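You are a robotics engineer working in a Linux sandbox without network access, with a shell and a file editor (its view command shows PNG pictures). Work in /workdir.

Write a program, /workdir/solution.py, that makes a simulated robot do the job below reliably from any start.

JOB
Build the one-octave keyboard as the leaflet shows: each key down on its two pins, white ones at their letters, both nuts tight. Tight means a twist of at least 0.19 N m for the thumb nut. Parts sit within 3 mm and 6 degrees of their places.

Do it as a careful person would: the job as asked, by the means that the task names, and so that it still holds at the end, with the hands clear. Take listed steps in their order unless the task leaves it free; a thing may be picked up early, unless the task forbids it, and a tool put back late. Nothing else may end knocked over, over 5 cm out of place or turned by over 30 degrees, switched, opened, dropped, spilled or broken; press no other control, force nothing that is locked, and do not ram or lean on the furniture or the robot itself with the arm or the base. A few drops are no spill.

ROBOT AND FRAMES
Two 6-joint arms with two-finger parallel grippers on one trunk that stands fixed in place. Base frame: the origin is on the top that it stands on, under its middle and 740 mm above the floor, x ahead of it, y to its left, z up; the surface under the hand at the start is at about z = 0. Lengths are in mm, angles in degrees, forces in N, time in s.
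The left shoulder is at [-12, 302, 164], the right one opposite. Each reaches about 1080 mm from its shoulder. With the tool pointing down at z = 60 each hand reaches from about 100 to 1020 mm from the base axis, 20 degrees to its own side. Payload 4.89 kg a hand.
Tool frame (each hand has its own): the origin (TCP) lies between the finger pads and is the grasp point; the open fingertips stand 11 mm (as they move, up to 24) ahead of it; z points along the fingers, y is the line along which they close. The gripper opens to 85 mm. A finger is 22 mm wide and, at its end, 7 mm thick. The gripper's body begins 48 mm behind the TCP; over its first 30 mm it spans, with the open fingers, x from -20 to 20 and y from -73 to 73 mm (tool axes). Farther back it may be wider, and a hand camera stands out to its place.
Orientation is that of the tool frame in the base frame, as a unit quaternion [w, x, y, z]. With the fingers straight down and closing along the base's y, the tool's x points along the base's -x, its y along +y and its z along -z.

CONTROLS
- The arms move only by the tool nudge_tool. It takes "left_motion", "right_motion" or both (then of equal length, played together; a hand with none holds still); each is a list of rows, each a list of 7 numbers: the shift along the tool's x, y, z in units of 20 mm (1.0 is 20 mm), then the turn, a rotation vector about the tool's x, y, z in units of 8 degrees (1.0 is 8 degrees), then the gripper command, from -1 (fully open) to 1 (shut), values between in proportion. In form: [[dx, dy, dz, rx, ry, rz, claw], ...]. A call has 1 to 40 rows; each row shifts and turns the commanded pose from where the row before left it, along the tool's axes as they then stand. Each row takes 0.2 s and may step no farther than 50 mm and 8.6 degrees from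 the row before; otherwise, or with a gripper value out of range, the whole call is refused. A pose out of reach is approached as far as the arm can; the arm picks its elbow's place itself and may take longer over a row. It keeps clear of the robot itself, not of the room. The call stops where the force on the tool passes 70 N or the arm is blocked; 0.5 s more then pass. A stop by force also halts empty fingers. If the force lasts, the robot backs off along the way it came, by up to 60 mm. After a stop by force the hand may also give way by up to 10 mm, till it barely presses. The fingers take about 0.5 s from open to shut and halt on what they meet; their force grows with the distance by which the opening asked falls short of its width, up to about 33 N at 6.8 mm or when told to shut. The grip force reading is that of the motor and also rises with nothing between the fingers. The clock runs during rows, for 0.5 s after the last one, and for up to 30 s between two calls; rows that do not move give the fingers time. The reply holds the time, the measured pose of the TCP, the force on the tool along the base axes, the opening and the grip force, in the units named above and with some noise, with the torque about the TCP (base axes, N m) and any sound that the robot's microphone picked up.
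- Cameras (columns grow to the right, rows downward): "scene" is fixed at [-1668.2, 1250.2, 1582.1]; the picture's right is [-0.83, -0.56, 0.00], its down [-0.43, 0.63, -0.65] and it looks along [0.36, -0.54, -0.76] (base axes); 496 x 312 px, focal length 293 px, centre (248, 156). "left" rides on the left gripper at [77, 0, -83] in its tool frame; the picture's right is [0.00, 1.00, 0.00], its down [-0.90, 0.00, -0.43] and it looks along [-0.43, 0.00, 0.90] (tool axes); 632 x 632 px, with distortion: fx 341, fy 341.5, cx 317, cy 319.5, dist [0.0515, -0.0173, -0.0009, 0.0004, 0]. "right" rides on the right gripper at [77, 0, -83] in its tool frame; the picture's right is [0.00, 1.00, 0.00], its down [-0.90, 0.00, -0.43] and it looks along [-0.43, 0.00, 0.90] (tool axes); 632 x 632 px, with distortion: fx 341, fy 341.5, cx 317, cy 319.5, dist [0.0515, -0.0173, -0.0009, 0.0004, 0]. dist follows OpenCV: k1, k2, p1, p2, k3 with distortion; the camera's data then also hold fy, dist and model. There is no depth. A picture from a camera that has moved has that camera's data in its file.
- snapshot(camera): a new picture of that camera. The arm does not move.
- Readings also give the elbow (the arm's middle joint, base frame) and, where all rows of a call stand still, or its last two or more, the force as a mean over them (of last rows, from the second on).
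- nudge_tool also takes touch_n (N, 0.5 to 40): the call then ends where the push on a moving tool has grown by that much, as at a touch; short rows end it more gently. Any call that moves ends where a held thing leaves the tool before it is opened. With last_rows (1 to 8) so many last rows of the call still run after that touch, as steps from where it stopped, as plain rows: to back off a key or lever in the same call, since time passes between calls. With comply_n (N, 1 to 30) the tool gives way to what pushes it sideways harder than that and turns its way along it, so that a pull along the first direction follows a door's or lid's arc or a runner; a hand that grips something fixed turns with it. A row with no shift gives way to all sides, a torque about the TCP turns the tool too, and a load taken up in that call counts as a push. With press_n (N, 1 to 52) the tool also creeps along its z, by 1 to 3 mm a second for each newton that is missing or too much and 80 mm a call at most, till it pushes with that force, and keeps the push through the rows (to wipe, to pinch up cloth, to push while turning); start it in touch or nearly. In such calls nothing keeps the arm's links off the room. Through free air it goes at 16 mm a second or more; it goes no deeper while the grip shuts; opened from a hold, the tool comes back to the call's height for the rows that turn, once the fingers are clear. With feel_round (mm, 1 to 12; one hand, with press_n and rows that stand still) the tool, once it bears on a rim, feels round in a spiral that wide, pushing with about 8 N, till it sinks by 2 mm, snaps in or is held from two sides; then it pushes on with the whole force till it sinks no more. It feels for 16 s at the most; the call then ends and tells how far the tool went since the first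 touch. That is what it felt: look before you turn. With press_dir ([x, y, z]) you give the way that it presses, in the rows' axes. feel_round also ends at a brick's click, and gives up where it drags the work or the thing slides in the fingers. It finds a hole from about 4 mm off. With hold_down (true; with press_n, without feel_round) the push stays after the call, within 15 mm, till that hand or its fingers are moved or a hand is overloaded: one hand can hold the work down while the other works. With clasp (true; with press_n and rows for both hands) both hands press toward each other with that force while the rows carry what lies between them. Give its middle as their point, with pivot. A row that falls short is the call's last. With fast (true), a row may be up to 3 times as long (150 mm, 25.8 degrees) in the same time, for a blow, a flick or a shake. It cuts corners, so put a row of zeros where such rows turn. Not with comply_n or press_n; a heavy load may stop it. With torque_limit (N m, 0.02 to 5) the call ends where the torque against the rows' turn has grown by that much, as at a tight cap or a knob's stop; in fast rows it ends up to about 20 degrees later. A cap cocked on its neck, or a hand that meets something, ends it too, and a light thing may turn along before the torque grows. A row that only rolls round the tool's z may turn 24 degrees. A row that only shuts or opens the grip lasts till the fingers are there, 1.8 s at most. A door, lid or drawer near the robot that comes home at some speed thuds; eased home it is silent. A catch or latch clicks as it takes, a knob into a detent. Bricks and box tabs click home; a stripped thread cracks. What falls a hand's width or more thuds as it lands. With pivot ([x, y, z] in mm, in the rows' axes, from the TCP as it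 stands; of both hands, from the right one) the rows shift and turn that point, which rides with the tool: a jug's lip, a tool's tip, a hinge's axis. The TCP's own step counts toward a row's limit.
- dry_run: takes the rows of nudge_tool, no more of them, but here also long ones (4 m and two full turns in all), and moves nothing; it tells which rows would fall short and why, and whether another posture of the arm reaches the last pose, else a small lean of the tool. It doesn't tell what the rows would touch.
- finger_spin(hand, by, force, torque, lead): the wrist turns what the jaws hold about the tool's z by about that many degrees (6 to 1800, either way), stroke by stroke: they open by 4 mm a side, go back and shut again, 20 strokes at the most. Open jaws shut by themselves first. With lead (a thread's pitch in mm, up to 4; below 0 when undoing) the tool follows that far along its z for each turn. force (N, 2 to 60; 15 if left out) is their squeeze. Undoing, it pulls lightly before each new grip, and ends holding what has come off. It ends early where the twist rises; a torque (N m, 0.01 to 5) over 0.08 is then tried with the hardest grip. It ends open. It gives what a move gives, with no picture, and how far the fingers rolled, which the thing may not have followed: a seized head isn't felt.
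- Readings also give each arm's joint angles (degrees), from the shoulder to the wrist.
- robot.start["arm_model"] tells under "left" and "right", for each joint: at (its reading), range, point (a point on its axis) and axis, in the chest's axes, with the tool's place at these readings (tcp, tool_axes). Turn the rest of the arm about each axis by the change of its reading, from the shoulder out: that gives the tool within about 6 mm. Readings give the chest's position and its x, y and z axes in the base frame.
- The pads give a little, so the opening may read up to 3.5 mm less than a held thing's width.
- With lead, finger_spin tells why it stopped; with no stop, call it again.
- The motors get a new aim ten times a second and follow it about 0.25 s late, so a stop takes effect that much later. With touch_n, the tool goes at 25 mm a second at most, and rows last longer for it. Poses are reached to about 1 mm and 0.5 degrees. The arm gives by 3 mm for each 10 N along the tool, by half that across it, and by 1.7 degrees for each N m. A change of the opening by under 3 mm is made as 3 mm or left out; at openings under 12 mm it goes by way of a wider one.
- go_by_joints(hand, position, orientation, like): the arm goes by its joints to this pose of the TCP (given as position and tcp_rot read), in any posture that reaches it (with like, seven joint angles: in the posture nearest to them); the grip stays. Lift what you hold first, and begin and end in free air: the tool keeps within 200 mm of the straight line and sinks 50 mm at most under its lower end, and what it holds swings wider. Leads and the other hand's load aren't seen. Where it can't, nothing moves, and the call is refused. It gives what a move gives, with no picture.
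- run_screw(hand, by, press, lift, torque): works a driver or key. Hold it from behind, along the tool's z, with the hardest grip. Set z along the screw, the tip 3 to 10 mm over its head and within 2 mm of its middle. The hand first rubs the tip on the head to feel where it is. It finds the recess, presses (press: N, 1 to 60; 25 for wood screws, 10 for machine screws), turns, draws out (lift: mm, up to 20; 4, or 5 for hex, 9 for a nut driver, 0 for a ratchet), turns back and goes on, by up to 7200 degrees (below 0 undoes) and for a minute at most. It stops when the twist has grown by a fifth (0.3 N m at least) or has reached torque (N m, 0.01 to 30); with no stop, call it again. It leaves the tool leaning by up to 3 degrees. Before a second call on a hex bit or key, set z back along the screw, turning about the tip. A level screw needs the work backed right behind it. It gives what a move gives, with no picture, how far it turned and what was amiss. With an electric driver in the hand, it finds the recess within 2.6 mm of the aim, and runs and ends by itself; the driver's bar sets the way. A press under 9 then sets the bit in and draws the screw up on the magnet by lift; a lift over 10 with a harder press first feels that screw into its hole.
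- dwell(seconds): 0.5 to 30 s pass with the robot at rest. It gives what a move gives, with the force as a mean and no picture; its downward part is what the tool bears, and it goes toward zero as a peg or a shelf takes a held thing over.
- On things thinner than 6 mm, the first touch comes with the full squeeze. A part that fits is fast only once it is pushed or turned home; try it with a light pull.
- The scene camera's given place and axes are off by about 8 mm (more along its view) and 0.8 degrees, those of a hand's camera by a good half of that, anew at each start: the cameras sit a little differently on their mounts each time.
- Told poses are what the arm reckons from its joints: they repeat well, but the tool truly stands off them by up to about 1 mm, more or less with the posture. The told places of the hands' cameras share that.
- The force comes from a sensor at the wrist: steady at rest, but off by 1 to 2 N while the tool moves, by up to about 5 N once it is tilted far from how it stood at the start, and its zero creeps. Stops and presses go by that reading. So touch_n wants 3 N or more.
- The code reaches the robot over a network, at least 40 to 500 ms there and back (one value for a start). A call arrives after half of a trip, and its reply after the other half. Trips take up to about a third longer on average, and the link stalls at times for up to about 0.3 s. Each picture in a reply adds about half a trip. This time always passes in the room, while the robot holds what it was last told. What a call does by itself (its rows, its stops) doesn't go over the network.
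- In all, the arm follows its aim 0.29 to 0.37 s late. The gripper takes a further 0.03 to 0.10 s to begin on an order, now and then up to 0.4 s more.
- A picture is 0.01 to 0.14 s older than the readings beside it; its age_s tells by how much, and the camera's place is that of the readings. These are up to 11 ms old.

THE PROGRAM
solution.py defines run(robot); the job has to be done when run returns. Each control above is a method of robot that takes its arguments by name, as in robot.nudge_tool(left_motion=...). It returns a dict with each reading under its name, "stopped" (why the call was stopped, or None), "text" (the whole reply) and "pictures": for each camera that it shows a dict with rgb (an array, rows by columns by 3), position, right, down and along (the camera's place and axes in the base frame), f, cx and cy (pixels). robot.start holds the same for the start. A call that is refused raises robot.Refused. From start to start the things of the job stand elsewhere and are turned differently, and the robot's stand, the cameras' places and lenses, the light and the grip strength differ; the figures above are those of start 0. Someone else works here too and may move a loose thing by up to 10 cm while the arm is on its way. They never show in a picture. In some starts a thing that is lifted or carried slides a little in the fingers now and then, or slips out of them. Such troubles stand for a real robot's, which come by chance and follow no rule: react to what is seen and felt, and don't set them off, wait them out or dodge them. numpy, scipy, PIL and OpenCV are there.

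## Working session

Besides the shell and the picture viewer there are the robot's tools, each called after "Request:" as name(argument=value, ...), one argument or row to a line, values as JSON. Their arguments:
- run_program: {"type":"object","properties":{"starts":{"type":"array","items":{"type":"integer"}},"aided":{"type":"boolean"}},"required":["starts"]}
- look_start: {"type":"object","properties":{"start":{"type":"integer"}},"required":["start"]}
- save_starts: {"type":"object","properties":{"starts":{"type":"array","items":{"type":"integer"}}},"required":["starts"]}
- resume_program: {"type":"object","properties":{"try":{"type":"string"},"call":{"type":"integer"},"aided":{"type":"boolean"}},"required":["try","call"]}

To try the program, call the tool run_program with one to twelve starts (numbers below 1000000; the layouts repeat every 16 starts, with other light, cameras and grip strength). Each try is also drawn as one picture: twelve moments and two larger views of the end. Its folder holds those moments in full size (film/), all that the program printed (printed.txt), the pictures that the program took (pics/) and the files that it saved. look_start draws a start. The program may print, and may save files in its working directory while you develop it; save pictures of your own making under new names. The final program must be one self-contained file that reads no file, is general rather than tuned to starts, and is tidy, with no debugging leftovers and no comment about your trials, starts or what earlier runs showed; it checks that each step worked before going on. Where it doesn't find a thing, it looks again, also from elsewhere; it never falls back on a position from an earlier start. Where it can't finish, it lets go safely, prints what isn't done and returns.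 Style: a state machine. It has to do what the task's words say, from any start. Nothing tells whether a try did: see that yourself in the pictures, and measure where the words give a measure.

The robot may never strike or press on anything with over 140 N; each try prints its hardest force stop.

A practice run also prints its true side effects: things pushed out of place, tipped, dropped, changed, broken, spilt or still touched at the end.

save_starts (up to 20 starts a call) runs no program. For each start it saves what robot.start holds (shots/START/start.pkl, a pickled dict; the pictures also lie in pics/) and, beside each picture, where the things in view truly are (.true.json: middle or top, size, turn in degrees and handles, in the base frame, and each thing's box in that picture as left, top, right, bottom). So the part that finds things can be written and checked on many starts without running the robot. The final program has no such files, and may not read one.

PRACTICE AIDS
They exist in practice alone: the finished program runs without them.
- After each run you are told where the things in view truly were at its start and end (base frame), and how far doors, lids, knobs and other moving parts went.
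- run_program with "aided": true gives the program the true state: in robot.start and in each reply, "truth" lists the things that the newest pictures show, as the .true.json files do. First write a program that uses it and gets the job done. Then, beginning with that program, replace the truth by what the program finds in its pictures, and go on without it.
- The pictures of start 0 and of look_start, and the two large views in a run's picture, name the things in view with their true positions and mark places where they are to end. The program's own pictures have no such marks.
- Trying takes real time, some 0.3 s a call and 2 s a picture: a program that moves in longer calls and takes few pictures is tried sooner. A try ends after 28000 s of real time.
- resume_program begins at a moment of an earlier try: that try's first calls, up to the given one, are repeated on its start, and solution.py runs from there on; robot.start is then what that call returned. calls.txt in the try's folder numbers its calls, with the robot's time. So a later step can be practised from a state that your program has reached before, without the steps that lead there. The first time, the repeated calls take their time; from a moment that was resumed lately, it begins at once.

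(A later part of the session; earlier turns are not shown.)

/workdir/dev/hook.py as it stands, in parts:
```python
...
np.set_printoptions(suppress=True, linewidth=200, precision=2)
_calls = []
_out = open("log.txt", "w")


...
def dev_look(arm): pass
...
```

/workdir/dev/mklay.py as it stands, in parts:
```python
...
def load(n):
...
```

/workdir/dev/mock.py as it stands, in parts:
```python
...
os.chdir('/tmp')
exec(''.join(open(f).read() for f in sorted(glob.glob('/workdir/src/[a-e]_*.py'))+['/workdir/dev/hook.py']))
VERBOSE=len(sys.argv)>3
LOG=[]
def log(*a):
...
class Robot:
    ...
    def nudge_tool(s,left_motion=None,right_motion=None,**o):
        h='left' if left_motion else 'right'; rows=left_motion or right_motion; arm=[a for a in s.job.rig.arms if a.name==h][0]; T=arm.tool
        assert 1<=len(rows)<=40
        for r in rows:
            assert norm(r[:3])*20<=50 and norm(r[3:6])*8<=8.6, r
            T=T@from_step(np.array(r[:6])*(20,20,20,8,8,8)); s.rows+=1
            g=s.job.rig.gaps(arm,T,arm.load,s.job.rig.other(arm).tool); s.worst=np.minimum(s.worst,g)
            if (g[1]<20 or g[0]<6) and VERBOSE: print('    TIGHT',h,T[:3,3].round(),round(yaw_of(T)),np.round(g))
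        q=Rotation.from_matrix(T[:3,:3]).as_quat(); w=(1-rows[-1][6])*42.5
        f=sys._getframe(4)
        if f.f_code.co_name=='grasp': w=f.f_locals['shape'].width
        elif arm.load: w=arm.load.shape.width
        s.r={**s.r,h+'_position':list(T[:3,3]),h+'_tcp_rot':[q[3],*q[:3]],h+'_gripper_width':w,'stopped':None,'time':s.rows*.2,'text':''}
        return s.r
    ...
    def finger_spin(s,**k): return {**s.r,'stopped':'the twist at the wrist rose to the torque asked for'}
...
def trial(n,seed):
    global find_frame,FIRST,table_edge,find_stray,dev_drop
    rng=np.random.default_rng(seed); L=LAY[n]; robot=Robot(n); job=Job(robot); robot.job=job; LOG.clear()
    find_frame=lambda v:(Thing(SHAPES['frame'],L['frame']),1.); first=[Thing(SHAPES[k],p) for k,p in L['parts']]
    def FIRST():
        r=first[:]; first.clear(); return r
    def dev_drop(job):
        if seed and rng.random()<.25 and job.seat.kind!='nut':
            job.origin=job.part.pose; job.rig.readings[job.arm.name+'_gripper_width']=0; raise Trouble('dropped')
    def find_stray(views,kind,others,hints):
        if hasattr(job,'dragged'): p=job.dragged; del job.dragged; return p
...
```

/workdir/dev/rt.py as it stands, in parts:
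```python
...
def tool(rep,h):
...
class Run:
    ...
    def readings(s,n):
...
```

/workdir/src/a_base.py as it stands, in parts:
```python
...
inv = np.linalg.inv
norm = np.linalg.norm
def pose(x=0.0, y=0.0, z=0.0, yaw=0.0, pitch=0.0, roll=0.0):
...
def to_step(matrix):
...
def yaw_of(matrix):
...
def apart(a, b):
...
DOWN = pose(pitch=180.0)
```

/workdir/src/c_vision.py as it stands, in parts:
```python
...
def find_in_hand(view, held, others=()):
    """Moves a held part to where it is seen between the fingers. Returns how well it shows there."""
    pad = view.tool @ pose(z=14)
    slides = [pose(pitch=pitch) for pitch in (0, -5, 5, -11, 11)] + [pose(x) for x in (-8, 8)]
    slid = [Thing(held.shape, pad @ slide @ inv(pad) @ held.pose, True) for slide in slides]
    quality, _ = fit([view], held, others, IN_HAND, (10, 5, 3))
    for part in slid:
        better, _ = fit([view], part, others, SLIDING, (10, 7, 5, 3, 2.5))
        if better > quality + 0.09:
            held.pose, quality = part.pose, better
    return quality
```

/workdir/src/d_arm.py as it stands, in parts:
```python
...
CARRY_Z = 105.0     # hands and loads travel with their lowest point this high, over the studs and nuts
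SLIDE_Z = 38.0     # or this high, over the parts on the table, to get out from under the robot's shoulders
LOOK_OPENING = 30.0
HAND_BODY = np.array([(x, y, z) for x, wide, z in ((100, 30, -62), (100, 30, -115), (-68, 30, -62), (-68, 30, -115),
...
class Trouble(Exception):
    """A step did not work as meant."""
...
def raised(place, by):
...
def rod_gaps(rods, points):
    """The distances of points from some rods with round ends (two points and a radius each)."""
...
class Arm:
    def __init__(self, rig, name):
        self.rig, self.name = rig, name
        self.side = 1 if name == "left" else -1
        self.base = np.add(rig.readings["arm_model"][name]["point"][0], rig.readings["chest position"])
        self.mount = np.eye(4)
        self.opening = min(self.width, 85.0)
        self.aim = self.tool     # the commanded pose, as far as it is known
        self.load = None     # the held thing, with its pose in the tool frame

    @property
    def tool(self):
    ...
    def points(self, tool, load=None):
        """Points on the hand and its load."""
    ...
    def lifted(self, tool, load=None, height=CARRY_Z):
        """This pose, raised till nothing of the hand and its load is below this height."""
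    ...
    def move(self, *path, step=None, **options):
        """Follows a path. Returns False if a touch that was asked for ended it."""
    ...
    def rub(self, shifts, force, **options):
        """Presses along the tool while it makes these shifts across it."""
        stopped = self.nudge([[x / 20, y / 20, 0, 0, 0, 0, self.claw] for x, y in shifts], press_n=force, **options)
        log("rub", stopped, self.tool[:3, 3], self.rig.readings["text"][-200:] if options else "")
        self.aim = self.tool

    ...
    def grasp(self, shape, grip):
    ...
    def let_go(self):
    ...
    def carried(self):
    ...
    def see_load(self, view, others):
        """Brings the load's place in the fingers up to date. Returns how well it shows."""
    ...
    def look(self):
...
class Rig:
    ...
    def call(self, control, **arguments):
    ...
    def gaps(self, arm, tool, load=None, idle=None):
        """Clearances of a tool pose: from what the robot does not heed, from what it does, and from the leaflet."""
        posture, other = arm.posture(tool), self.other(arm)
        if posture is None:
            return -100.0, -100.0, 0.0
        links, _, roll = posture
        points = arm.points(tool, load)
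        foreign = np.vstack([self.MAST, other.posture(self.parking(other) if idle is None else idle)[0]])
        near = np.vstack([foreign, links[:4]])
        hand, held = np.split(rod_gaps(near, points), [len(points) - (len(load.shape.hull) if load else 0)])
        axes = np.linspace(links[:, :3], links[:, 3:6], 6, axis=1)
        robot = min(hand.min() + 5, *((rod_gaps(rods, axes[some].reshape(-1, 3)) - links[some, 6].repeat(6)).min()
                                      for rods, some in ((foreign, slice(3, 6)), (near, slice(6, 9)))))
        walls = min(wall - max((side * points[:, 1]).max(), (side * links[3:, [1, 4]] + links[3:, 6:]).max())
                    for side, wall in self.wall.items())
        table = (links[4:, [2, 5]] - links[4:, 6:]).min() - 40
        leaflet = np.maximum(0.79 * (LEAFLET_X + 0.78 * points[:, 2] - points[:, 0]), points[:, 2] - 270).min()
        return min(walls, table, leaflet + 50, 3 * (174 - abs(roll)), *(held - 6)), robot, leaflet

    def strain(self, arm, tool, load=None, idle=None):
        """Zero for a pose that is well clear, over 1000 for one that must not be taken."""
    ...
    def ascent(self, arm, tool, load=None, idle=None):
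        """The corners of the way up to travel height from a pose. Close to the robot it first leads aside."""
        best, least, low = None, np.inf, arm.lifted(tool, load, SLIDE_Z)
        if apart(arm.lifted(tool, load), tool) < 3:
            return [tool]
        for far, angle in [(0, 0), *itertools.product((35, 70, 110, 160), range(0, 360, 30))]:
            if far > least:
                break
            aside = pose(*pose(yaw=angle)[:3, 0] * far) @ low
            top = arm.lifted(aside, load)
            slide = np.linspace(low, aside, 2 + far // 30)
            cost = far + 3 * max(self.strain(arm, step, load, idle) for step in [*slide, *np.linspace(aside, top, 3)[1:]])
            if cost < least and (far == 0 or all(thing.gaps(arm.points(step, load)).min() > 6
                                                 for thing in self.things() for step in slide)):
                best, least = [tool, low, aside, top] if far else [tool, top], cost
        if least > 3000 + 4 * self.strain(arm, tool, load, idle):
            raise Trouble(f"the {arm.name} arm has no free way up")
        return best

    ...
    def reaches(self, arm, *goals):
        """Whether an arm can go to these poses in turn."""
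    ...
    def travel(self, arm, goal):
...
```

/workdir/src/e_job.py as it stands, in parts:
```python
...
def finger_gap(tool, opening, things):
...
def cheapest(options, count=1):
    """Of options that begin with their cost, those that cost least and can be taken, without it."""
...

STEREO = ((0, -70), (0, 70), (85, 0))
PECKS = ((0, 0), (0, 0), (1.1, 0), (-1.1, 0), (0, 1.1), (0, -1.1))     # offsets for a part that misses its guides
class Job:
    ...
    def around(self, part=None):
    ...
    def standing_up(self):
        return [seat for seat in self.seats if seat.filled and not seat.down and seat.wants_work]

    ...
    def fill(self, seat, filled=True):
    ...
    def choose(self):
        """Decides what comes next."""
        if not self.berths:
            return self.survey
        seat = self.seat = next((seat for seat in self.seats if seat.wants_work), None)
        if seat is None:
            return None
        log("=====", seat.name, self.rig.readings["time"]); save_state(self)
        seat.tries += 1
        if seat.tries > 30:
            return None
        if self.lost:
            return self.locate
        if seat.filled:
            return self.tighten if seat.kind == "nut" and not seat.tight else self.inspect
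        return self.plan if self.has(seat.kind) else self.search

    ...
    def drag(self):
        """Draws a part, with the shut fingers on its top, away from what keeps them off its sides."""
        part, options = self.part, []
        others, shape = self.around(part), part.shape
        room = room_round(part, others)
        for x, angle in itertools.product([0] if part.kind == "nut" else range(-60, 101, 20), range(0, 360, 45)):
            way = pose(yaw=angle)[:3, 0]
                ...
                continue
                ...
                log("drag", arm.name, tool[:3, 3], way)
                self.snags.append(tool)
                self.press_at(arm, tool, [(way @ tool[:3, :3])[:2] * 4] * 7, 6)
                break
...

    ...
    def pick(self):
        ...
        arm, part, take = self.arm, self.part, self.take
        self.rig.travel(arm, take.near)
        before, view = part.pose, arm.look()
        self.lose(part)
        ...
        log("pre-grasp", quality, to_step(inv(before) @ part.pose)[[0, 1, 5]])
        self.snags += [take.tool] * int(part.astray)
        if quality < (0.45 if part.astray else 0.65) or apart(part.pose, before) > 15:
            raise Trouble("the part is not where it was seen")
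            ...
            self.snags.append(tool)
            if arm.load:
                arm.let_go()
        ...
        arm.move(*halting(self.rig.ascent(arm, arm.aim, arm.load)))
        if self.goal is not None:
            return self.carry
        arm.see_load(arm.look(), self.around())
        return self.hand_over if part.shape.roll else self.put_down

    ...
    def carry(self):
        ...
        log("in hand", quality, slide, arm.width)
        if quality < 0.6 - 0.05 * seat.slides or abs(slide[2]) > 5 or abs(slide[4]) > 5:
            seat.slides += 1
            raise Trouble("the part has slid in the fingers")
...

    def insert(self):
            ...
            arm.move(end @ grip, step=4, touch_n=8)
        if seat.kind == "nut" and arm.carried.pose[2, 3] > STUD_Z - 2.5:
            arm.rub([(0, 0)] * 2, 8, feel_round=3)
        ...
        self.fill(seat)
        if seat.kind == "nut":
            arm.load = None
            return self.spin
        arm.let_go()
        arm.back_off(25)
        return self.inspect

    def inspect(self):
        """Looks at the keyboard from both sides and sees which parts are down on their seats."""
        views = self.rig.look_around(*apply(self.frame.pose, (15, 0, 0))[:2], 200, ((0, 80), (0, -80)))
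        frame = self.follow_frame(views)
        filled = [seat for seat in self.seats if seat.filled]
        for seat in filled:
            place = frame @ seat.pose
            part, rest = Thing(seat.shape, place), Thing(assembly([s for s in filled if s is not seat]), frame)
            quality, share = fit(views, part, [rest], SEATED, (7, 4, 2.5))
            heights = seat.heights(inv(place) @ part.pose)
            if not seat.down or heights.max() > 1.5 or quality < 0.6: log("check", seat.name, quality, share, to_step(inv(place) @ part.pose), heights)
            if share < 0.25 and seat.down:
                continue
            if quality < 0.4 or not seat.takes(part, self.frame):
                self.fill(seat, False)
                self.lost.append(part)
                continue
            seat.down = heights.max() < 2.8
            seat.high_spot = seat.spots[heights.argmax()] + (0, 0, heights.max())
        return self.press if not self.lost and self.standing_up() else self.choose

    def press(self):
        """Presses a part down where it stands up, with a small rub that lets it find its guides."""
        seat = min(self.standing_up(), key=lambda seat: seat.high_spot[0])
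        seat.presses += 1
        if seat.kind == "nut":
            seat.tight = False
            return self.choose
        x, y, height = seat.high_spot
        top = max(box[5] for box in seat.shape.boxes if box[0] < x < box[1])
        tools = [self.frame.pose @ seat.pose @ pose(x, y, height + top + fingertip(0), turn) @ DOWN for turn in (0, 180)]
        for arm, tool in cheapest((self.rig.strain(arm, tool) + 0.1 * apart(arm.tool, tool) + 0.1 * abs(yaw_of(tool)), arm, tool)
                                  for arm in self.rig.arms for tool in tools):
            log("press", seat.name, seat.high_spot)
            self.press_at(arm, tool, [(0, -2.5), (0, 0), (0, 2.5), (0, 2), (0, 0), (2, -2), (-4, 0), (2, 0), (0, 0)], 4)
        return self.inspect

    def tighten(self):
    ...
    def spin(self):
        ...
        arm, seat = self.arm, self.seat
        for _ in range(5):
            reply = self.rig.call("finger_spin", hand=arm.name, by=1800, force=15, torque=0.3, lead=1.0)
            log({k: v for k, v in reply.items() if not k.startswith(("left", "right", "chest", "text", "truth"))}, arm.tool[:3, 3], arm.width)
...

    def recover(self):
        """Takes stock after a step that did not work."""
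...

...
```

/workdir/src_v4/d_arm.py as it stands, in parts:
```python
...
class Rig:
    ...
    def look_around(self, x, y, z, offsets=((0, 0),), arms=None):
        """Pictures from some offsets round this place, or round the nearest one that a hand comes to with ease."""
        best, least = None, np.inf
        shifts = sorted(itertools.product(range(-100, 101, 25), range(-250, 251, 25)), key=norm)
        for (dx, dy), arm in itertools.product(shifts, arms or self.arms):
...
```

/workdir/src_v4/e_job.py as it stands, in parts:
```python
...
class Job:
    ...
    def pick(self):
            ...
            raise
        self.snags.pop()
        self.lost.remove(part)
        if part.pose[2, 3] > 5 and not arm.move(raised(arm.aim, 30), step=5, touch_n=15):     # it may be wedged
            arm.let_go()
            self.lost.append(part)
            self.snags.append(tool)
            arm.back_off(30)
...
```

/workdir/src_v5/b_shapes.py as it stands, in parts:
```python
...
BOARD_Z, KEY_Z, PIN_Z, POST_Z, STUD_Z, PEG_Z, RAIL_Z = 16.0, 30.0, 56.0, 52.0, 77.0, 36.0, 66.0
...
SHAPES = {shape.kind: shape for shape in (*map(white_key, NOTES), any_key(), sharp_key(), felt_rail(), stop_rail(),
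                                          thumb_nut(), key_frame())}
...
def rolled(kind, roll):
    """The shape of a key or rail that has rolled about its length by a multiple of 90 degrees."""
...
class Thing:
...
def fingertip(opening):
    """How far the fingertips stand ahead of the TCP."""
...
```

```bash
cd /workdir; ls runs/019_start223 | head -20; cat > /tmp/q.py <<'E'
exec(open('/workdir/dev/rt.py').read().split("if __name__")[0])
r=Run('019_start223')
for n in (130,133,157,160,162,184):
    c=r.calls[n-1]; print(n,c[0],c[2].get('right_force'),c[2].get('right_ft_torque'))
print(r.calls[132][2]['text'][-600:])
for n in r.snaps[-2:]:
    print([t for t in r.calls[n-1][2]['truth'] if 'nut' in t['name'] or 'stop' in t['name']])
E
python3 /tmp/q.py; cat runs/019_start223/printed.txt | tail -20; grep -n "rolled" runs/017_start108/log.txt runs/01[0-6]*/log.txt | cut -c1-250 | head -30
```

```text
calls.pkl
calls.txt
film
film.png
log.txt
pics
printed.txt
solution.py
states.pkl
130 snapshot None None
133 finger_spin [-0.3, 0.2, 0.3] [-0.05, -0.02, 0.01]
157 snapshot None None
160 finger_spin [-0.3, 0.1, 0.4] [-0.04, -0.01, 0.02]
162 finger_spin [-0.1, 0.0, 0.2] [-0.04, 0.01, -0.01]
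184 finger_spin [-0.7, 0.2, 0.6] [-0.06, -0.09, -0.02]
2.7]
left_elbow: [-52.0, 365.9, 571.0]
right_position: [394.3, -88.8, 90.9]
right_tcp_rot: [0.0, -0.508, 0.862, -0.001]
right_force: [-0.3, 0.2, 0.3]
right_mean force: [-0.33, 0.14, 0.45]
right_ft_torque: [-0.05, -0.02, 0.01]
right_gripper_width: 38.4
right_gripper_force: 0.0
right_joint angles: [28.2, 6.9, 0.0, 123.2, 130.3, 90.1, -32.8]
right_elbow: [102.1, -389.9, 585.8]
chest position: [-0.1, -0.0, 164.1]
chest axes: [[1.0, 0.0, 0.0], [0.0, 1.0, 0.0], [0.0, 0.0, 1.0]]
head pan, tilt: [-17.0, 68.3]
fingers rolled: 596.0
strokes: 8
stopped: the twist at the wrist rose to the torque asked for
[{'name': 'stop rail', 'centre': [384.0, -196.0, 60.0], 'size': [228.0, 22.0, 14.0], 'yaw': -95.0, 'tilt': 0, 'foot_top_z': [53.0, 67.0]}, {'name': 'thumb nut', 'centre': [393.0, -96.0, 73.0], 'size': [26.0, 26.0, 13.0], 'yaw': 135.0, 'tilt': 0, 'foot_top_z': [67.0, 80.0]}]
[{'name': 'stop rail', 'centre': [384.0, -196.0, 60.0], 'size': [228.0, 22.0, 14.0], 'yaw': -95.0, 'tilt': 0, 'foot_top_z': [53.0, 67.0]}, {'name': 'thumb nut', 'centre': [393.0, -96.0, 73.0], 'size': [26.0, 26.0, 13.0], 'yaw': 135.0, 'tilt': 0, 'foot_top_z': [67.0, 80.0]}]
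The keyboard is built.
runs/017_start108/log.txt:249:386 {'stopped': None, 'time': 620.4, 'fingers rolled': 1030.0, 'strokes': 7, 'pictures': {}} [ 393.1 -177.8   95.3] 40.0
runs/017_start108/log.txt:250:387 {'stopped': None, 'time': 682.3, 'fingers rolled': 900.0, 'strokes': 6, 'pictures': {}} [ 392.5 -177.8   91.7] 38.9
runs/017_start108/log.txt:251:388 {'stopped': None, 'time': 746.6, 'fingers rolled': 900.0, 'strokes': 7, 'pictures': {}} [ 392.  -176.8   91. ] 39.2
runs/017_start108/log.txt:252:389 {'stopped': 'the twist at the wrist rose to the torque asked for', 'time': 816.6, 'fingers rolled': 542.0, 'strokes': 8, 'pictures': {}} [ 391.3 -176.8   90.9] 38.0
runs/015_start3/log.txt:275:347 {'stopped': None, 'time': 587.6, 'fingers rolled': 1020.0, 'strokes': 7, 'truth': [{'name': 'key frame', 'centre': [350.0, -190.0, 39.0], 'size': [236.0, 300.0, 77.0], 'yaw': -88.0, 'tilt': 0, 'foot_top_z': [0.0, 77.0]
runs/015_start3/log.txt:276:348 {'stopped': None, 'time': 648.5, 'fingers rolled': 900.0, 'strokes': 6, 'truth': [{'name': 'key frame', 'centre': [349.0, -189.0, 39.0], 'size': [236.0, 300.0, 77.0], 'yaw': -88.0, 'tilt': 0, 'foot_top_z': [0.0, 77.0]}
runs/015_start3/log.txt:277:349 {'stopped': 'the twist at the wrist rose to the torque asked for', 'time': 683.0, 'fingers rolled': 256.0, 'strokes': 4, 'truth': [{'name': 'key frame', 'centre': [349.0, -189.0, 39.0], 'size': [236.0, 300.0, 77.0], 'y
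runs/015_start3/log.txt:291:366 {'stopped': 'the grip shut on nothing', 'time': 724.5, 'fingers rolled': 150.0, 'strokes': 2, 'truth': [{'name': 'key frame', 'centre': [349.0, -189.0, 39.0], 'size': [236.0, 300.0, 77.0], 'yaw': -88.0, 'tilt': 0, 'foo
runs/016_start11/log.txt:567:885 {'stopped': None, 'time': 1665.8, 'head pan, tilt': [-18.5, 66.8], 'fingers rolled': 1090.0, 'strokes': 7, 'pictures': {}} [380.   21.9  98. ] 38.2
runs/016_start11/log.txt:568:886 {'stopped': None, 'time': 1725.8, 'head pan, tilt': [-18.5, 66.8], 'fingers rolled': 900.0, 'strokes': 6, 'pictures': {}} [377.3  23.7  95.2] 38.2
runs/016_start11/log.txt:569:887 {'stopped': 'the twist at the wrist rose to the torque asked for', 'time': 1759.1, 'head pan, tilt': [-18.5, 66.8], 'fingers rolled': 182.0, 'strokes': 4, 'pictures': {}} [377.6  23.9  94.9] 38.6
runs/016_start8/log.txt:155:263 {'stopped': None, 'time': 465.3, 'fingers rolled': 1040.0, 'strokes': 7, 'pictures': {}} [ 370.8 -191.5   97.7] 38.8
runs/016_start8/log.txt:156:264 {'stopped': None, 'time': 526.2, 'fingers rolled': 900.0, 'strokes': 6, 'pictures': {}} [ 370.  -190.6   94.8] 38.4
runs/016_start8/log.txt:157:265 {'stopped': 'the twist at the wrist rose to the torque asked for', 'time': 569.0, 'fingers rolled': 227.0, 'strokes': 5, 'pictures': {}} [ 369.6 -191.4   93.7] 38.4
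runs/016_start8/log.txt:172:282 {'stopped': None, 'time': 659.1, 'fingers rolled': 1070.0, 'strokes': 7, 'pictures': {}} [ 375.7 -391.1   96.7] 38.4
runs/016_start8/log.txt:173:283 {'stopped': None, 'time': 720.1, 'fingers rolled': 900.0, 'strokes': 6, 'pictures': {}} [ 375.3 -391.7   93.1] 38.0
runs/016_start8/log.txt:174:284 {'stopped': 'the twist at the wrist rose to the torque asked for', 'time': 761.5, 'fingers rolled': 181.0, 'strokes': 5, 'pictures': {}} [ 374.9 -392.5   90.8] 38.4
```

```bash
cd /workdir; cat > /tmp/q.py <<'E'
exec(open('/workdir/dev/rt.py').read().split("if __name__")[0])
for name in ('019_start223','019_start214','019_start220','019_start215','019_start213','017_start108'):
  r=Run(name); print(name)
  for n,c in enumerate(r.calls,1):
    if c[0]=='finger_spin' or (n<len(r.calls) and r.calls[n][0]=='finger_spin'):
        q=c[2]; h=c[1].get('hand') or c[1].get('camera'); R=r.readings(n); T=tool(R,h)
        tr=q.get('truth') or []
        nut=sorted([t for t in tr if 'nut' in t['name']],key=lambda t:norm(np.array(t['centre'])-T[:3,3]))[:1]
        fr=[t for t in tr if 'frame' in t['name']]
        print(' ',n,c[0][:6],h,q.get('fingers rolled'),q.get('strokes'),T[:3,3].round(1),round(yaw_of(T)),R[h+'_force'],[(t['centre'],t['yaw'],t['tilt']) for t in nut],[(t['centre'][:2],t['yaw']) for t in fr],(q.get('stopped') or '')[:12])
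E
python3 /tmp/q.py
```

```text
019_start223
  130 snapsh right None None [395.1 -90.6  99. ] -2 [0.0, 0.8, -0.4] [([396.0, -90.0, 79.0], -178.0, 0)] [([347.0, -188.0], -92.0)] 
  131 finger right 1020.0 7 [395.1 -90.2  95.8] -122 [-0.3, 0.7, 0.4] [([395.0, -90.0, 77.0], -116.0, 0)] [([346.0, -188.0], -92.0)] 
  132 finger right 900.0 6 [394.  -89.9  93.1] -122 [-0.2, 0.1, -0.1] [([394.0, -89.0, 74.0], 72.0, 0)] [([346.0, -188.0], -92.0)] 
  133 finger right 596.0 8 [394.3 -88.8  90.9] 61 [-0.3, 0.2, 0.3] [([394.0, -89.0, 73.0], 138.0, 0)] [([346.0, -187.0], -92.0)] the twist at
  157 snapsh right None None [ 387.4 -289.1  100. ] -2 [-0.5, 0.4, 0.9] [([394.0, -89.0, 73.0], 138.0, 0)] [([346.0, -188.0], -92.0)] 
  158 finger right 1050.0 7 [ 386.8 -289.5   96.8] -152 [-0.4, 0.3, 0.5] [([394.0, -90.0, 73.0], 138.0, 0)] [([345.0, -188.0], -92.0)] 
  159 finger right 900.0 6 [ 385.8 -290.3   93. ] -152 [-0.5, -0.1, 0.8] [([394.0, -90.0, 73.0], 138.0, 0)] [([345.0, -188.0], -92.0)] 
  160 finger right 778.0 7 [ 384.  -291.1   91.3] -29 [-0.3, 0.1, 0.4] [([394.0, -91.0, 73.0], 137.0, 0)] [([344.0, -189.0], -93.0)] 
  161 finger right 845.0 8 [ 381.3 -292.    91.6] -94 [-0.6, 0.0, 0.3] [([393.0, -92.0, 73.0], 136.0, 0)] [([342.0, -189.0], -94.0)] 
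  162 finger right 723.0 6 [ 379.5 -293.3   91. ] -36 [-0.1, 0.0, 0.2] [([393.0, -94.0, 73.0], 136.0, 0)] [([341.0, -190.0], -94.0)] Traceback (most recent call last):
  File "/tmp/q.py", line 6, in <module>
    q=c[2]; h=c[1].get('hand') or c[1].get('camera'); R=r.readings(n); T=tool(R,h)
                                                                         ~~~~^^^^^
  File "<string>", line 8, in tool
TypeError: unsupported operand type(s) for +: 'NoneType' and 'str'
```

```bash
cd /workdir; cat > /tmp/q.py <<'E'
exec(open('/workdir/dev/rt.py').read().split("if __name__")[0])
for name in ('019_start223','019_start214','019_start220','019_start215','019_start213'):
  r=Run(name); print(name)
  for n,c in enumerate(r.calls,1):
    if c[0]=='finger_spin' or (n<len(r.calls) and r.calls[n][0]=='finger_spin'):
        q=c[2]; h=c[1].get('hand') or r.calls[n][1]['hand']; R=r.readings(n); T=tool(R,h)
        tr=q.get('truth') or []
        nut=sorted([t for t in tr if 'nut' in t['name']],key=lambda t:norm(np.array(t['centre'])-T[:3,3]))[:1]
        nut=[t for t in nut if norm(np.array(t['centre'])-T[:3,3])<50]
        fr=[t for t in tr if 'frame' in t['name']]
        print(' ',n,c[0][:6],h,q.get('fingers rolled'),q.get('strokes'),T[:3,3].round(1),round(yaw_of(T)),[(t['centre'],t['yaw']) for t in nut],[(t['centre'][:2],t['yaw']) for t in fr],(q.get('stopped') or '')[:12])
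E
python3 /tmp/q.py
```

```text
019_start223
  130 snapsh right None None [395.1 -90.6  99. ] -2 [([396.0, -90.0, 79.0], -178.0)] [([347.0, -188.0], -92.0)] 
  131 finger right 1020.0 7 [395.1 -90.2  95.8] -122 [([395.0, -90.0, 77.0], -116.0)] [([346.0, -188.0], -92.0)] 
  132 finger right 900.0 6 [394.  -89.9  93.1] -122 [([394.0, -89.0, 74.0], 72.0)] [([346.0, -188.0], -92.0)] 
  133 finger right 596.0 8 [394.3 -88.8  90.9] 61 [([394.0, -89.0, 73.0], 138.0)] [([346.0, -187.0], -92.0)] the twist at
  157 snapsh right None None [ 387.4 -289.1  100. ] -2 [] [([346.0, -188.0], -92.0)] 
  158 finger right 1050.0 7 [ 386.8 -289.5   96.8] -152 [] [([345.0, -188.0], -92.0)] 
  159 finger right 900.0 6 [ 385.8 -290.3   93. ] -152 [] [([345.0, -188.0], -92.0)] 
  160 finger right 778.0 7 [ 384.  -291.1   91.3] -29 [] [([344.0, -189.0], -93.0)] 
  161 finger right 845.0 8 [ 381.3 -292.    91.6] -94 [] [([342.0, -189.0], -94.0)] 
  162 finger right 723.0 6 [ 379.5 -293.3   91. ] -36 [] [([341.0, -190.0], -94.0)] 
  182 nudge_ right None None [ 379.  -293.4   94.4] -94 [] [([341.0, -190.0], -94.0)] 
  183 finger right 723.0 9 [ 377.4 -292.8   91.4] 84 [] [([340.0, -191.0], -95.0)] 
  184 finger right 462.0 6 [ 376.1 -296.    91.3] -18 [] [([339.0, -192.0], -95.0)] the twist at
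019_start214
  187 snapsh left None None [394.8  67.7 100.2] -3 [([393.0, 67.0, 79.0], 133.0)] [([343.0, -30.0], -93.0)] 
  188 finger left 1080.0 7 [393.2  67.9  96.1] 177 [([393.0, 68.0, 76.0], 133.0)] [([342.0, -30.0], -93.0)] 
  189 finger left 900.0 6 [392.2  69.   93.6] 177 [([392.0, 69.0, 74.0], -47.0)] [([342.0, -29.0], -93.0)] 
  190 finger left 202.0 4 [391.9  69.2  93.2] -30 [([391.0, 69.0, 73.0], 107.0)] [([342.0, -29.0], -93.0)] the twist at
  220 snapsh right None None [ 383.4 -130.8   99.6] -3 [([382.0, -130.0, 79.0], 4.0)] [([342.0, -28.0], -93.0)] 
  221 finger right 1020.0 7 [ 383.  -130.9   96. ] -122 [([382.0, -131.0, 77.0], 66.0)] [([342.0, -29.0], -93.0)] 
  222 finger right 910.0 6 [ 382.5 -131.9   92.3] -132 [([381.0, -131.0, 74.0], -118.0)] [([341.0, -29.0], -93.0)] 
  223 finger right 254.0 4 [ 381.6 -132.3   90.8] 18 [([381.0, -132.0, 73.0], -25.0)] [([341.0, -30.0], -93.0)] the twist at
019_start220
  135 snapsh right None None [ 392.5 -178.   100.2] -1 [([394.0, -178.0, 79.0], -94.0)] [([348.0, -277.0], -91.0)] 
  136 finger right 1030.0 7 [ 394.4 -178.2   97.2] -131 [([394.0, -178.0, 77.0], -45.0)] [([348.0, -277.0], -91.0)] 
  137 finger right 900.0 6 [ 393.4 -177.1   93.8] -131 [([393.0, -178.0, 74.0], 133.0)] [([347.0, -277.0], -91.0)] 
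  138 finger right 227.0 4 [ 392.4 -177.    93.6] 25 [([392.0, -177.0, 73.0], -111.0)] [([347.0, -277.0], -90.0)] the twist at
  174 snapsh right None None [ 389.9 -376.4  100. ] -1 [([392.0, -377.0, 79.0], -23.0)] [([347.0, -276.0], -90.0)] 
  175 finger right 1070.0 7 [ 391.1 -376.4   96.2] -171 [([391.0, -377.0, 77.0], -13.0)] [([347.0, -277.0], -90.0)] 
  176 finger right 900.0 6 [ 390.2 -377.2   92. ] -171 [([390.0, -377.0, 74.0], 171.0)] [([346.0, -277.0], -91.0)] 
  177 finger right 207.0 4 [ 389.6 -378.    90.9] -34 [([389.0, -378.0, 73.0], -49.0)] [([346.0, -277.0], -91.0)] the twist at
019_start215
  115 snapsh right None None [ 381.1 -279.5   99.3] 7 [([381.0, -279.0, 79.0], -117.0)] [([348.0, -384.0], -83.0)] 
  116 finger right 1060.0 7 [ 379.5 -278.9   96.7] -153 [([380.0, -279.0, 77.0], -97.0)] [([348.0, -383.0], -83.0)] 
  117 finger right 900.0 6 [ 378.3 -277.9   93.6] -153 [([378.0, -278.0, 74.0], 80.0)] [([347.0, -383.0], -83.0)] 
  118 finger right 201.0 4 [ 377.8 -277.5   92.8] -15 [([378.0, -277.0, 73.0], -147.0)] [([347.0, -383.0], -82.0)] the twist at
  162 snapsh right None None [ 404.6 -476.3   99.9] 7 [([405.0, -476.0, 79.0], 71.0)] [([347.0, -383.0], -82.0)] 
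  163 finger right 1090.0 7 [ 405.  -476.1   96.3] 178 [([404.0, -476.0, 76.0], 62.0)] [([347.0, -383.0], -82.0)] 
  164 finger right 900.0 6 [ 404.1 -476.9   93.3] 178 [([404.0, -476.0, 74.0], -117.0)] [([346.0, -383.0], -83.0)] 
  165 finger right 200.0 4 [ 403.9 -477.1   90.9] -36 [([403.0, -477.0, 73.0], 40.0)] [([346.0, -383.0], -83.0)] the twist at
019_start213
  234 snapsh right None None [362.3 -82.5 100.1] -60 [([362.0, -82.0, 79.0], 47.0)] [([318.0, -183.0], -89.0)] 
  235 finger right 960.0 6 [362.2 -82.1  98.2] -120 [([362.0, -82.0, 77.0], 166.0)] [([318.0, -183.0], -89.0)] 
  236 finger right 900.0 6 [361.9 -81.9  96.6] -120 [([361.0, -82.0, 74.0], -15.0)] [([318.0, -182.0], -89.0)] 
  237 finger right 307.0 4 [361.4 -81.2  95.6] -24 [([361.0, -81.0, 73.0], 24.0)] [([317.0, -182.0], -89.0)] the twist at
  268 snapsh right None None [ 365.2 -281.1  100. ] 1 [([364.0, -281.0, 79.0], 15.0)] [([318.0, -182.0], -89.0)] 
  269 finger right 1050.0 7 [ 364.  -282.1   98.3] -149 [([364.0, -281.0, 77.0], 45.0)] [([317.0, -182.0], -89.0)] 
  270 finger right 900.0 6 [ 363.6 -282.1   95.1] -149 [([364.0, -282.0, 74.0], -134.0)] [([317.0, -182.0], -89.0)] 
  271 finger right 230.0 5 [ 363.1 -282.6   94.4] 90 [([363.0, -283.0, 73.0], -11.0)] [([317.0, -183.0], -89.0)] the twist at
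```

```bash
cd /workdir; cp -r src src_v6; cat > /tmp/ed.py <<'E'
import re
def sub(f,a,b,n=1):
    s=open(f).read(); assert s.count(a)==n,(f,a,s.count(a)); open(f,'w').write(s.replace(a,b))
J='/workdir/src/e_job.py'; A='/workdir/src/d_arm.py'; V='/workdir/src/c_vision.py'; B='/workdir/src/b_shapes.py'
E
cat > /tmp/e1.py <<'E'
exec(open('/tmp/ed.py').read())
sub(V,"for pitch in (0, -5, 5, -11, 11)]","for pitch in (0, -5, 5, -11, 11, -17, 17)]")
sub(A,"""SLIDE_Z = 38.0     # or this high, over the parts on the table, to get out from under the robot's shoulders
""","""SLIDE_Z = (20.0, 38.0)     # or this high, over the parts on the table, to get out from under the robot's shoulders
""")
sub(A,"""        hand, held = np.split(rod_gaps(near, points), [len(points) - (len(load.shape.hull) if load else 0)])
""","""        count = len(points) - (len(load.shape.hull) if load else 0)
        hand, held = np.split(rod_gaps(near, points), [count])
        held -= np.where(points[count:, 2] > 50, 30, 6)
""")
sub(A,"3 * (174 - abs(roll)), *(held - 6))","3 * (174 - abs(roll)), *held)")
sub(A,"""        best, least, low = None, np.inf, arm.lifted(tool, load, SLIDE_Z)
""","""        best, least = None, np.inf
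""")
sub(A,"""        for far, angle in [(0, 0), *itertools.product((35, 70, 110, 160), range(0, 360, 30))]:
            if far > least:
                break
""","""        for far, angle, height in [(0, 0, 0), *itertools.product((35, 70, 110, 160), range(0, 360, 30), SLIDE_Z)]:
            if far > least:
                break
            low = arm.lifted(tool, load, height)
""")
sub(A,"np.linspace(aside, top, 3)[1:]]","np.linspace(aside, top, 4)[1:]]")
sub(A,'''        """Presses along the tool while it makes these shifts across it."""''','''        """Presses along the tool while it makes these shifts across it. Returns what ended that."""''')
sub(A,"""        self.aim = self.tool

    def back_off""","""        self.aim = self.tool
        return stopped or ""

    def back_off""")
sub(J,"""if seat.filled and not seat.down and seat.wants_work]""","""if seat.filled and not seat.down and seat.wants_work and seat.kind != "nut"]""")
sub(J,"""        if seat.tries > 30:
""","""        if seat.tries > 30 or self.rig.readings["time"] > PATIENCE:
""")
sub(J,"""STEREO = (""","""PATIENCE = 7000.0     # seconds
STEREO = (""")
sub(J,"""        self.rig.travel(arm, take.near)
        before""","""        self.snags.append(take.tool)     # till the part is up
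        self.rig.travel(arm, take.near)
        before""")
sub(J,"""        self.snags += [take.tool] * int(part.astray)
""","")
sub(J,"""            self.snags.append(tool)
            if arm.load:""","""            if arm.load:""")
sub(J,"""        if self.goal is not None:
            return self.carry
        arm.see_load(arm.look(), self.around())
""","""        self.snags.pop()
        quality = arm.see_load(arm.look(), self.around())
        log("lifted", quality, to_step(take.grip @ arm.load.pose))
        if self.goal is not None:
            return self.carry
""")
sub(J,"""        if quality < 0.6 - 0.05 * seat.slides or abs(slide[2]) > 5 or abs(slide[4]) > 5:
""","""        unseen = quality < 0.6 - 0.05 * seat.slides and seat.kind != "nut"
        if unseen or max(abs(slide[[2, 4]])) > 5 + 2 * seat.slides:
""")
s=open(J).read()
a=s.index('        if seat.kind == "nut" and arm.carried.pose[2, 3] > STUD_Z'); b=s.index('    def inspect(self)')
s=s[:a]+'''        if seat.kind == "nut":
            return self.find_thread
        quality = arm.see_load(arm.look(), [self.frame])
        heights = seat.heights(inv(end) @ arm.carried.pose)
        log("down", to_step(inv(end) @ arm.carried.pose), heights, quality, self.rig.readings[arm.name + "_force"], self.rig.readings[arm.name + "_ft_torque"])
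        if quality < 0.45 or heights.max() > 9:
            return self.withdraw
        self.fill(seat)
        arm.let_go()
        arm.back_off(25)
        return self.inspect

    def withdraw(self):
        """Lifts a part that has missed its guides, to try again or to take it anew."""
        self.seat.misses += 1
        self.arm.move(raised(self.arm.aim, 30), step=8)
        return self.carry if self.seat.misses % 3 else self.put_down

    def find_thread(self):
        """An upright nut sinks a little way onto its stud. One on its back slides right down to the rail."""
        arm, seated = self.arm, self.frame.pose @ self.goal
        level = (seated @ self.take.grip)[2, 3]
        log("nut height", arm.tool[2, 3] - level)
        caught = arm.tool[2, 3] < level + 8 or "it sank" in arm.rub([(0, 0)] * 2, 8, feel_round=3)
        if not caught and arm.tool[2, 3] > level + 8:
            return self.withdraw
        if arm.tool[2, 3] < level + 3:
            arm.load.pose = inv(self.take.grip)
            arm.load.pose[0, 3] = (inv(arm.tool) @ seated)[0, 3]
            arm.move(raised(arm.aim, 30), step=8)
            return self.turn_over
        self.fill(self.seat)
        arm.load = None
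        return self.spin

    def turn_over(self):
        """Lays down a nut that is on its back and gives it two quarter turns, by way of its rim."""
        arm, shape, offset = self.arm, self.arm.load.shape, self.arm.load.pose[0, 3]

        def tool(place, height, tilt, aside, deep):
            return raised(place, height) @ pose(pitch=tilt) @ pose(-aside, 0, fingertip(shape.width) - deep) @ DOWN

        options = [(max(self.rig.strain(arm, hold) + 30 * (50 - finger_gap(hold, shape.opening, self.around()))
                        for hold in (tool(place, 10, tilt, 0, 0) for tilt in (50, 0, -40)))
                    + 0.1 * abs(yaw_of(place)) + 0.1 * apart(place, arm.tool), place)
                   for place in (berth @ pose(yaw=yaw) for berth in self.berths[::2] for yaw in (0, 90, 180, 270))]
        for place, in cheapest(options, 12):
            if self.rig.reaches(arm, *(tool(place, 30, tilt, 0, 0) for tilt in (50, -40))):
                break
        else:
            raise Trouble("there is no room to turn the nut over")
        log("turn over", place[:3, 3], yaw_of(place), offset)
        self.rig.travel(arm, tool(place, 30, 0, -offset, 0))
        arm.move(tool(place, 14, 0, -offset, 0), tool(place, 3, 0, -offset, 0), step=4, touch_n=5)
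        arm.let_go()
        self.lost.append(Thing(shape, place))
        for taken, laid, *hold in ((4.5, 15.5, 9, 1.5), (12.7, 11.5, 1, 3)):     # heights of the disc's middle
            arm.move(raised(arm.aim, 25), tool(place, 35, 50, *hold), None, tool(place, taken + 12, 50, *hold), step=12)
            arm.move(tool(place, taken, 50, *hold), step=4, touch_n=5)
            dev_look(arm)
            arm.grasp(shape, inv(place) @ arm.aim)
            arm.move(*(tool(place, 35, tilt, *hold) for tilt in range(50, -41, -15)), tool(place, laid + 10, -40, *hold))
            arm.move(tool(place, laid, -40, *hold), step=3, touch_n=4)
            arm.let_go()
            dev_look(arm)
        arm.move(raised(arm.aim, 30))
        return self.choose

'''+s[b:]
a=s.index('        for _ in range(5):\n            reply = self.rig.call("finger_spin"'); b=s.index('    def recover(self)')
s=s[:a]+'''        seat.presses += 1
        for by in (1800, 900, 450, 450, 450):
            stopped = self.rig.call("finger_spin", hand=arm.name, by=by, force=15, torque=0.28, lead=1.0)["stopped"]
            log({k: v for k, v in self.rig.readings.items() if k in ("stopped", "time", "fingers rolled", "strokes")}, arm.tool[:3, 3], arm.width)
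            arm.opening, arm.aim = max(arm.width, seat.shape.opening), arm.tool
            if stopped:
                break
            arm.move(arm.lifted(arm.aim, height=RAIL_Z + 6.5))     # the fingertips are not to rub on the rail
        seat.tight = "rose to the torque" in (stopped or "")
        arm.back_off(30)
        return self.inspect

'''+s[b:]
open(J,'w').write(s)
sub(J,"""        if seat.kind == "nut":
            seat.tight = False
            return self.choose
        x, y, height""","""        x, y, height""")
sub(J,"""            seat.down = heights.max() < 2.8
""","""            seat.down = heights.max() < 2.8
            seat.tight &= seat.down
""")
sub('/workdir/dev/hook.py',"_calls = []\n","_calls = []\nPATIENCE = 2700\n")
E
python3 /tmp/e1.py; sh dev/build.sh; grep -n "finger_spin" dev/mock.py | head -2; (timeout 500 python3 dev/mock.py "[0,1,2,3,4,5,6,7]" [0] > /tmp/m1.txt 2>&1 &) ; timeout 500 python3 dev/mock.py "[8,9,10,11,12,13,14,15]" [0]; sleep 5; cat /tmp/m1.txt
```

```text
40:    def finger_spin(s,**k): return {**s.r,'stopped':'the twist at the wrist rose to the torque asked for'}
Traceback (most recent call last):
  File "/workdir/dev/mock.py", line 77, in <module>
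    for seed in eval(sys.argv[2]): trial(n,seed)
                                   ~~~~~^^^^^^^^
  File "/workdir/dev/mock.py", line 72, in trial
    t=time.process_time(); job.run()
                           ~~~~~~~^^
  File "<string>", line 1751, in run
  File "<string>", line 1415, in locate
  File "<string>", line 1275, in seek
  File "/workdir/dev/mock.py", line 55, in find_stray
    sh=rolled(kind,int(rng.choice([0,90,180,270])))
  File "<string>", line 252, in rolled
  File "<string>", line 241, in all_round
  File "<string>", line 120, in __init__
ValueError: need at least one array to concatenateTraceback (most recent call last):
  File "/workdir/dev/mock.py", line 77, in <module>
    for seed in eval(sys.argv[2]): trial(n,seed)
                                   ~~~~~^^^^^^^^
  File "/workdir/dev/mock.py", line 72, in trial
    t=time.process_time(); job.run()
                           ~~~~~~~^^
  File "<string>", line 1751, in run
  File "<string>", line 1415, in locate
  File "<string>", line 1275, in seek
  File "/workdir/dev/mock.py", line 55, in find_stray
    sh=rolled(kind,int(rng.choice([0,90,180,270])))
  File "<string>", line 252, in rolled
  File "<string>", line 241, in all_round
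  File "<string>", line 120, in __init__
    return _nx.concatenate(arrs, 0, dtype=dtype, casting=casting)
           ~~~~~~~~~~~~~~~^^^^^^^^^^^^^^^^^^^^^^^^^^^^^^^^^^^^^^^
ValueError: need at least one array to concatenate
```

```bash
cd /workdir; cat > /tmp/e2.py <<'E'
exec(open('/tmp/ed.py').read())
M='/workdir/dev/mock.py'
sub(M,"        q=Rotation.from_matrix(T[:3,:3]).as_quat();","""        if 'touch_n' in o and sys._getframe(4).f_code.co_name=='insert' and s.job.seat.kind=='nut' and s.job.seat.tries>1:
            T=raised(T,6.5); stop='touch'
        else: stop=None
        q=Rotation.from_matrix(T[:3,:3]).as_quat();""")
sub(M,"'stopped':None,'time':s.rows*.2","'stopped':stop,'time':s.rows*.1")
sub(M,"        sh=rolled(kind,int(","        if kind=='nut': return Thing(SHAPES['nut'],hints_job.lost[0].pose)\n        sh=rolled(kind,int(")
sub(M,"robot.job=job; LOG.clear()","robot.job=hints_job=job; LOG.clear()")
sub(M,"    def finger_spin(s,**k): return {**s.r,'stopped':'the twist at the wrist rose to the torque asked for'}","    def finger_spin(s,**k): return {**s.r,'stopped':'the twist at the wrist rose to the torque asked for'}")
E
python3 /tmp/e2.py; (timeout 560 python3 dev/mock.py "[0,1,2,3,4,5,6,7]" [0] > /tmp/m1.txt 2>&1 &) ; timeout 560 python3 dev/mock.py "[8,9,10,11,12,13,14,15]" [0] | cut -c1-400; sleep 5; cut -c1-400 /tmp/m1.txt
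```

```text
The keyboard is built.
 start 8 0 rows 1759 gaps [10. 28. 15.] cpu 26 drops 0 meet 0 drag 0 dry 176 0 1265 put [] lean [] []
The keyboard is built.
 start 9 0 rows 1569 gaps [ 7. 29.  7.] cpu 28 drops 0 meet 0 drag 0 dry 160 0 1218 put ['nut', 'nut'] lean [('G', '10.0')] []
The keyboard is built.
 start 10 0 rows 1692 gaps [-18.  37. -68.] cpu 36 drops 0 meet 0 drag 0 dry 180 3 1754 put ['nut'] lean [] []
The keyboard is built.
 start 11 0 rows 1851 gaps [10. 29. 15.] cpu 28 drops 0 meet 0 drag 0 dry 180 0 1447 put [] lean [('G', '-10.0')] []
The keyboard is built.
 start 12 0 rows 1652 gaps [-13.  34. -63.] cpu 32 drops 0 meet 0 drag 0 dry 168 0 1400 put ['nut'] lean [('G', '-10.0')] []
The keyboard is built.
 start 13 0 rows 1728 gaps [10. 49. -1.] cpu 25 drops 0 meet 0 drag 0 dry 176 0 1324 put [] lean [('G', '-10.0')] []
The keyboard is built.
 start 14 0 rows 1727 gaps [  4.  49. -21.] cpu 27 drops 0 meet 0 drag 0 dry 177 4 1246 put ['nut'] lean [] []
The keyboard is built.
 start 15 0 rows 1781 gaps [ 7. 31. 21.] cpu 29 drops 0 meet 0 drag 0 dry 178 0 1623 put [] lean [('F', '10.0'), ('G', '-10.0')] []
The keyboard is built.
 start 0 0 rows 1708 gaps [10. 26.  0.] cpu 43 drops 0 meet 0 drag 0 dry 250 64 1228 put ['nut'] lean [('F', '10.0'), ('G', '-10.0')] []
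The keyboard is built.
 start 1 0 rows 1862 gaps [10. 31. -5.] cpu 33 drops 0 meet 0 drag 0 dry 181 0 1304 put ['G'] lean [('G', '20.0')] []
The keyboard is built.
 start 2 0 rows 1648 gaps [ 5. 25. 30.] cpu 31 drops 0 meet 0 drag 0 dry 171 0 1254 put ['nut'] lean [('G', '-10.0')] []
The keyboard is built.
 start 3 0 rows 1757 gaps [10. 48.  2.] cpu 23 drops 0 meet 0 drag 0 dry 178 0 1176 put [] lean [] []
The keyboard is built.
 start 4 0 rows 1833 gaps [ 7. 27.  5.] cpu 25 drops 0 meet 0 drag 0 dry 180 0 1325 put [] lean [('G', '-10.0')] []
The keyboard is built.
 start 5 0 rows 1569 gaps [  8.  29. -25.] cpu 30 drops 0 meet 0 drag 0 dry 160 0 1296 put ['nut', 'nut'] lean [] []
The keyboard is built.
 start 6 0 rows 1907 gaps [ -2.  32. -12.] cpu 34 drops 0 meet 0 drag 0 dry 187 4 1415 put [] lean [] []
```

```bash
cd /workdir; tail -2 /tmp/m1.txt | cut -c1-300; (timeout 200 python3 dev/mock.py "[6]" [0] v | grep -B3 -A1 TIGHT | head -40 > /tmp/m1.txt &);  NOKEYS=1 timeout 200 python3 dev/mock.py "[10]" [0] v | tail -42 | cut -c1-200; sleep 30; cat /tmp/m1.txt
```

```text
The keyboard is built.
 start 6 0 rows 1907 gaps [ -2.  32. -12.] cpu 34 drops 0 meet 0 drag 0 dry 187 4 1415 put [] lean [] []
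scan 310 2.7 [310.     2.74] [712, 596] C(321,-395) sharp(354,-34) D(252,-586) sharp(332,25) E(298,-486) F(321,-345) sharp(372,60) G(328,-646) sharp(373,100) A(321,-438) 
scan 310 182.7 [310.   182.74] [712, 596] C(321,-395) sharp(354,-34) D(252,-586) sharp(332,25) E(298,-486) F(321,-345) sharp(372,60) G(328,-646) sharp(373,100) A(321,-438
===== the felt rail 15.7
plan left felt rail [224. 203.   7.] [ 12.     0.    27.39   0.    -0.   180.  ] False 0.0
lifted 1.0 [ 0.  0. -0.  0. -0.  0.]
===== the stop rail 28.0
plan left stop rail [487. 240.   7.] [-12.     0.    27.24   0.    -0.     0.  ] False 0.0
    TIGHT left [475. 241.  46.] -7 [-18. 196. -68.]
    TIGHT left [475. 241.  65.] -7 [ -7. 200. -57.]
    TIGHT left [475. 241.  65.] -7 [ -7. 200. -57.]
    TIGHT left [475. 241.  65.] -7 [ -7. 200. -57.]
    TIGHT left [475. 276.  65.] -7 [ -7. 192. -57.]
    TIGHT left [475. 276.  65.] -7 [ -7. 192. -57.]
    TIGHT left [475. 276.  65.] -7 [ -7. 192. -57.]
lifted 1.0 [ 0.  0. -0. -0.  0.  0.]
===== the left nut 41.3
plan right nut [  99.  -100.     6.5] [ 0.    0.   27.07  0.   -0.    0.  ] False 0.0
lifted 1.0 [ 0.  0. -0.  0.  0. -0.]
nut height -0.0
TROUBLE there is no room to turn the nut over
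put down nut 0 [  99.  -100.     6.5] 0.0
===== the left nut 50.1
plan right nut [  99.  -100.     6.5] [ 0.    0.   27.07  0.   -0.    0.  ] False 0.0
lifted 1.0 [ 0.  0. -0.  0.  0. -0.]
stopped: touch
nut height 6.5
{'stopped': 'the twist at the wrist rose to the torque asked for', 'time': 54.7} [386.89 -97.8   99.57] 25.1
===== the right nut 55.9
dry 26 short
dry 27 short
dry 25 short
plan left nut [ 60.  290.    6.5] [  3.66 -13.66  27.47  32.85 -25.2  101.09] True 0.0
lifted 1.0 [-0. -0. -0. -0. -0.  0.]
put down nut 0 [340.  218.    6.5] 0.0
===== the right nut 65.2
plan right nut [340.  218.    6.5] [ 0.    0.   27.07  0.   -0.    0.  ] False 0.0
lifted 1.0 [ 0.  0.  0.  0.  0. -0.]
stopped: touch
nut height 6.5
{'stopped': 'the twist at the wrist rose to the torque asked for', 'time': 74.60000000000001} [ 383.4  -297.77   99.57] 25.1
The keyboard is built.
 start 10 0 rows 771 gaps [-18.  37. -68.] cpu 24 drops 0 meet 0 drag 0 dry 77 3 1754 put ['nut', 'nut'] lean [] ['there is no room to turn the nut over']
scan 310 354.0 [310. 354.] [595, 596] C(273,-240) sharp(381,131) D(322,-450) E(326,-333) F(259,-184) sharp(333,211) G(399,-505) sharp(348,248) A(321,-288) sharp(246,281) 
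===== the felt rail 15.1
plan left felt rail [231. 362.   7.] [ 39.2    0.    29.15  18.82  -0.   179.01] False -0.0
    TIGHT left [270. 360.  48.] 177 [ -2.  65. 140.]
    TIGHT left [270. 360.  67.] 177 [ -1.  69. 152.]
    TIGHT left [270. 360.  67.] 177 [ -1.  69. 152.]
    TIGHT left [270. 360.  67.] 177 [ -1.  69. 152.]
    TIGHT left [305. 360. 134.] 177 [  2. 112. 166.]
    TIGHT left [305. 360. 134.] 177 [  2. 112. 166.]
    TIGHT left [305. 360. 134.] 177 [  2. 112. 166.]
lifted 1.0 [ 0.  0. -0.  0.  0. -0.]
The keyboard is built.
 start 7 0 rows 1753 gaps [ -4.  28. -54.] cpu 52 drops 0 meet 0 drag 0 dry 194 0 1590 put ['stop', 'nut'] lean [] []
```

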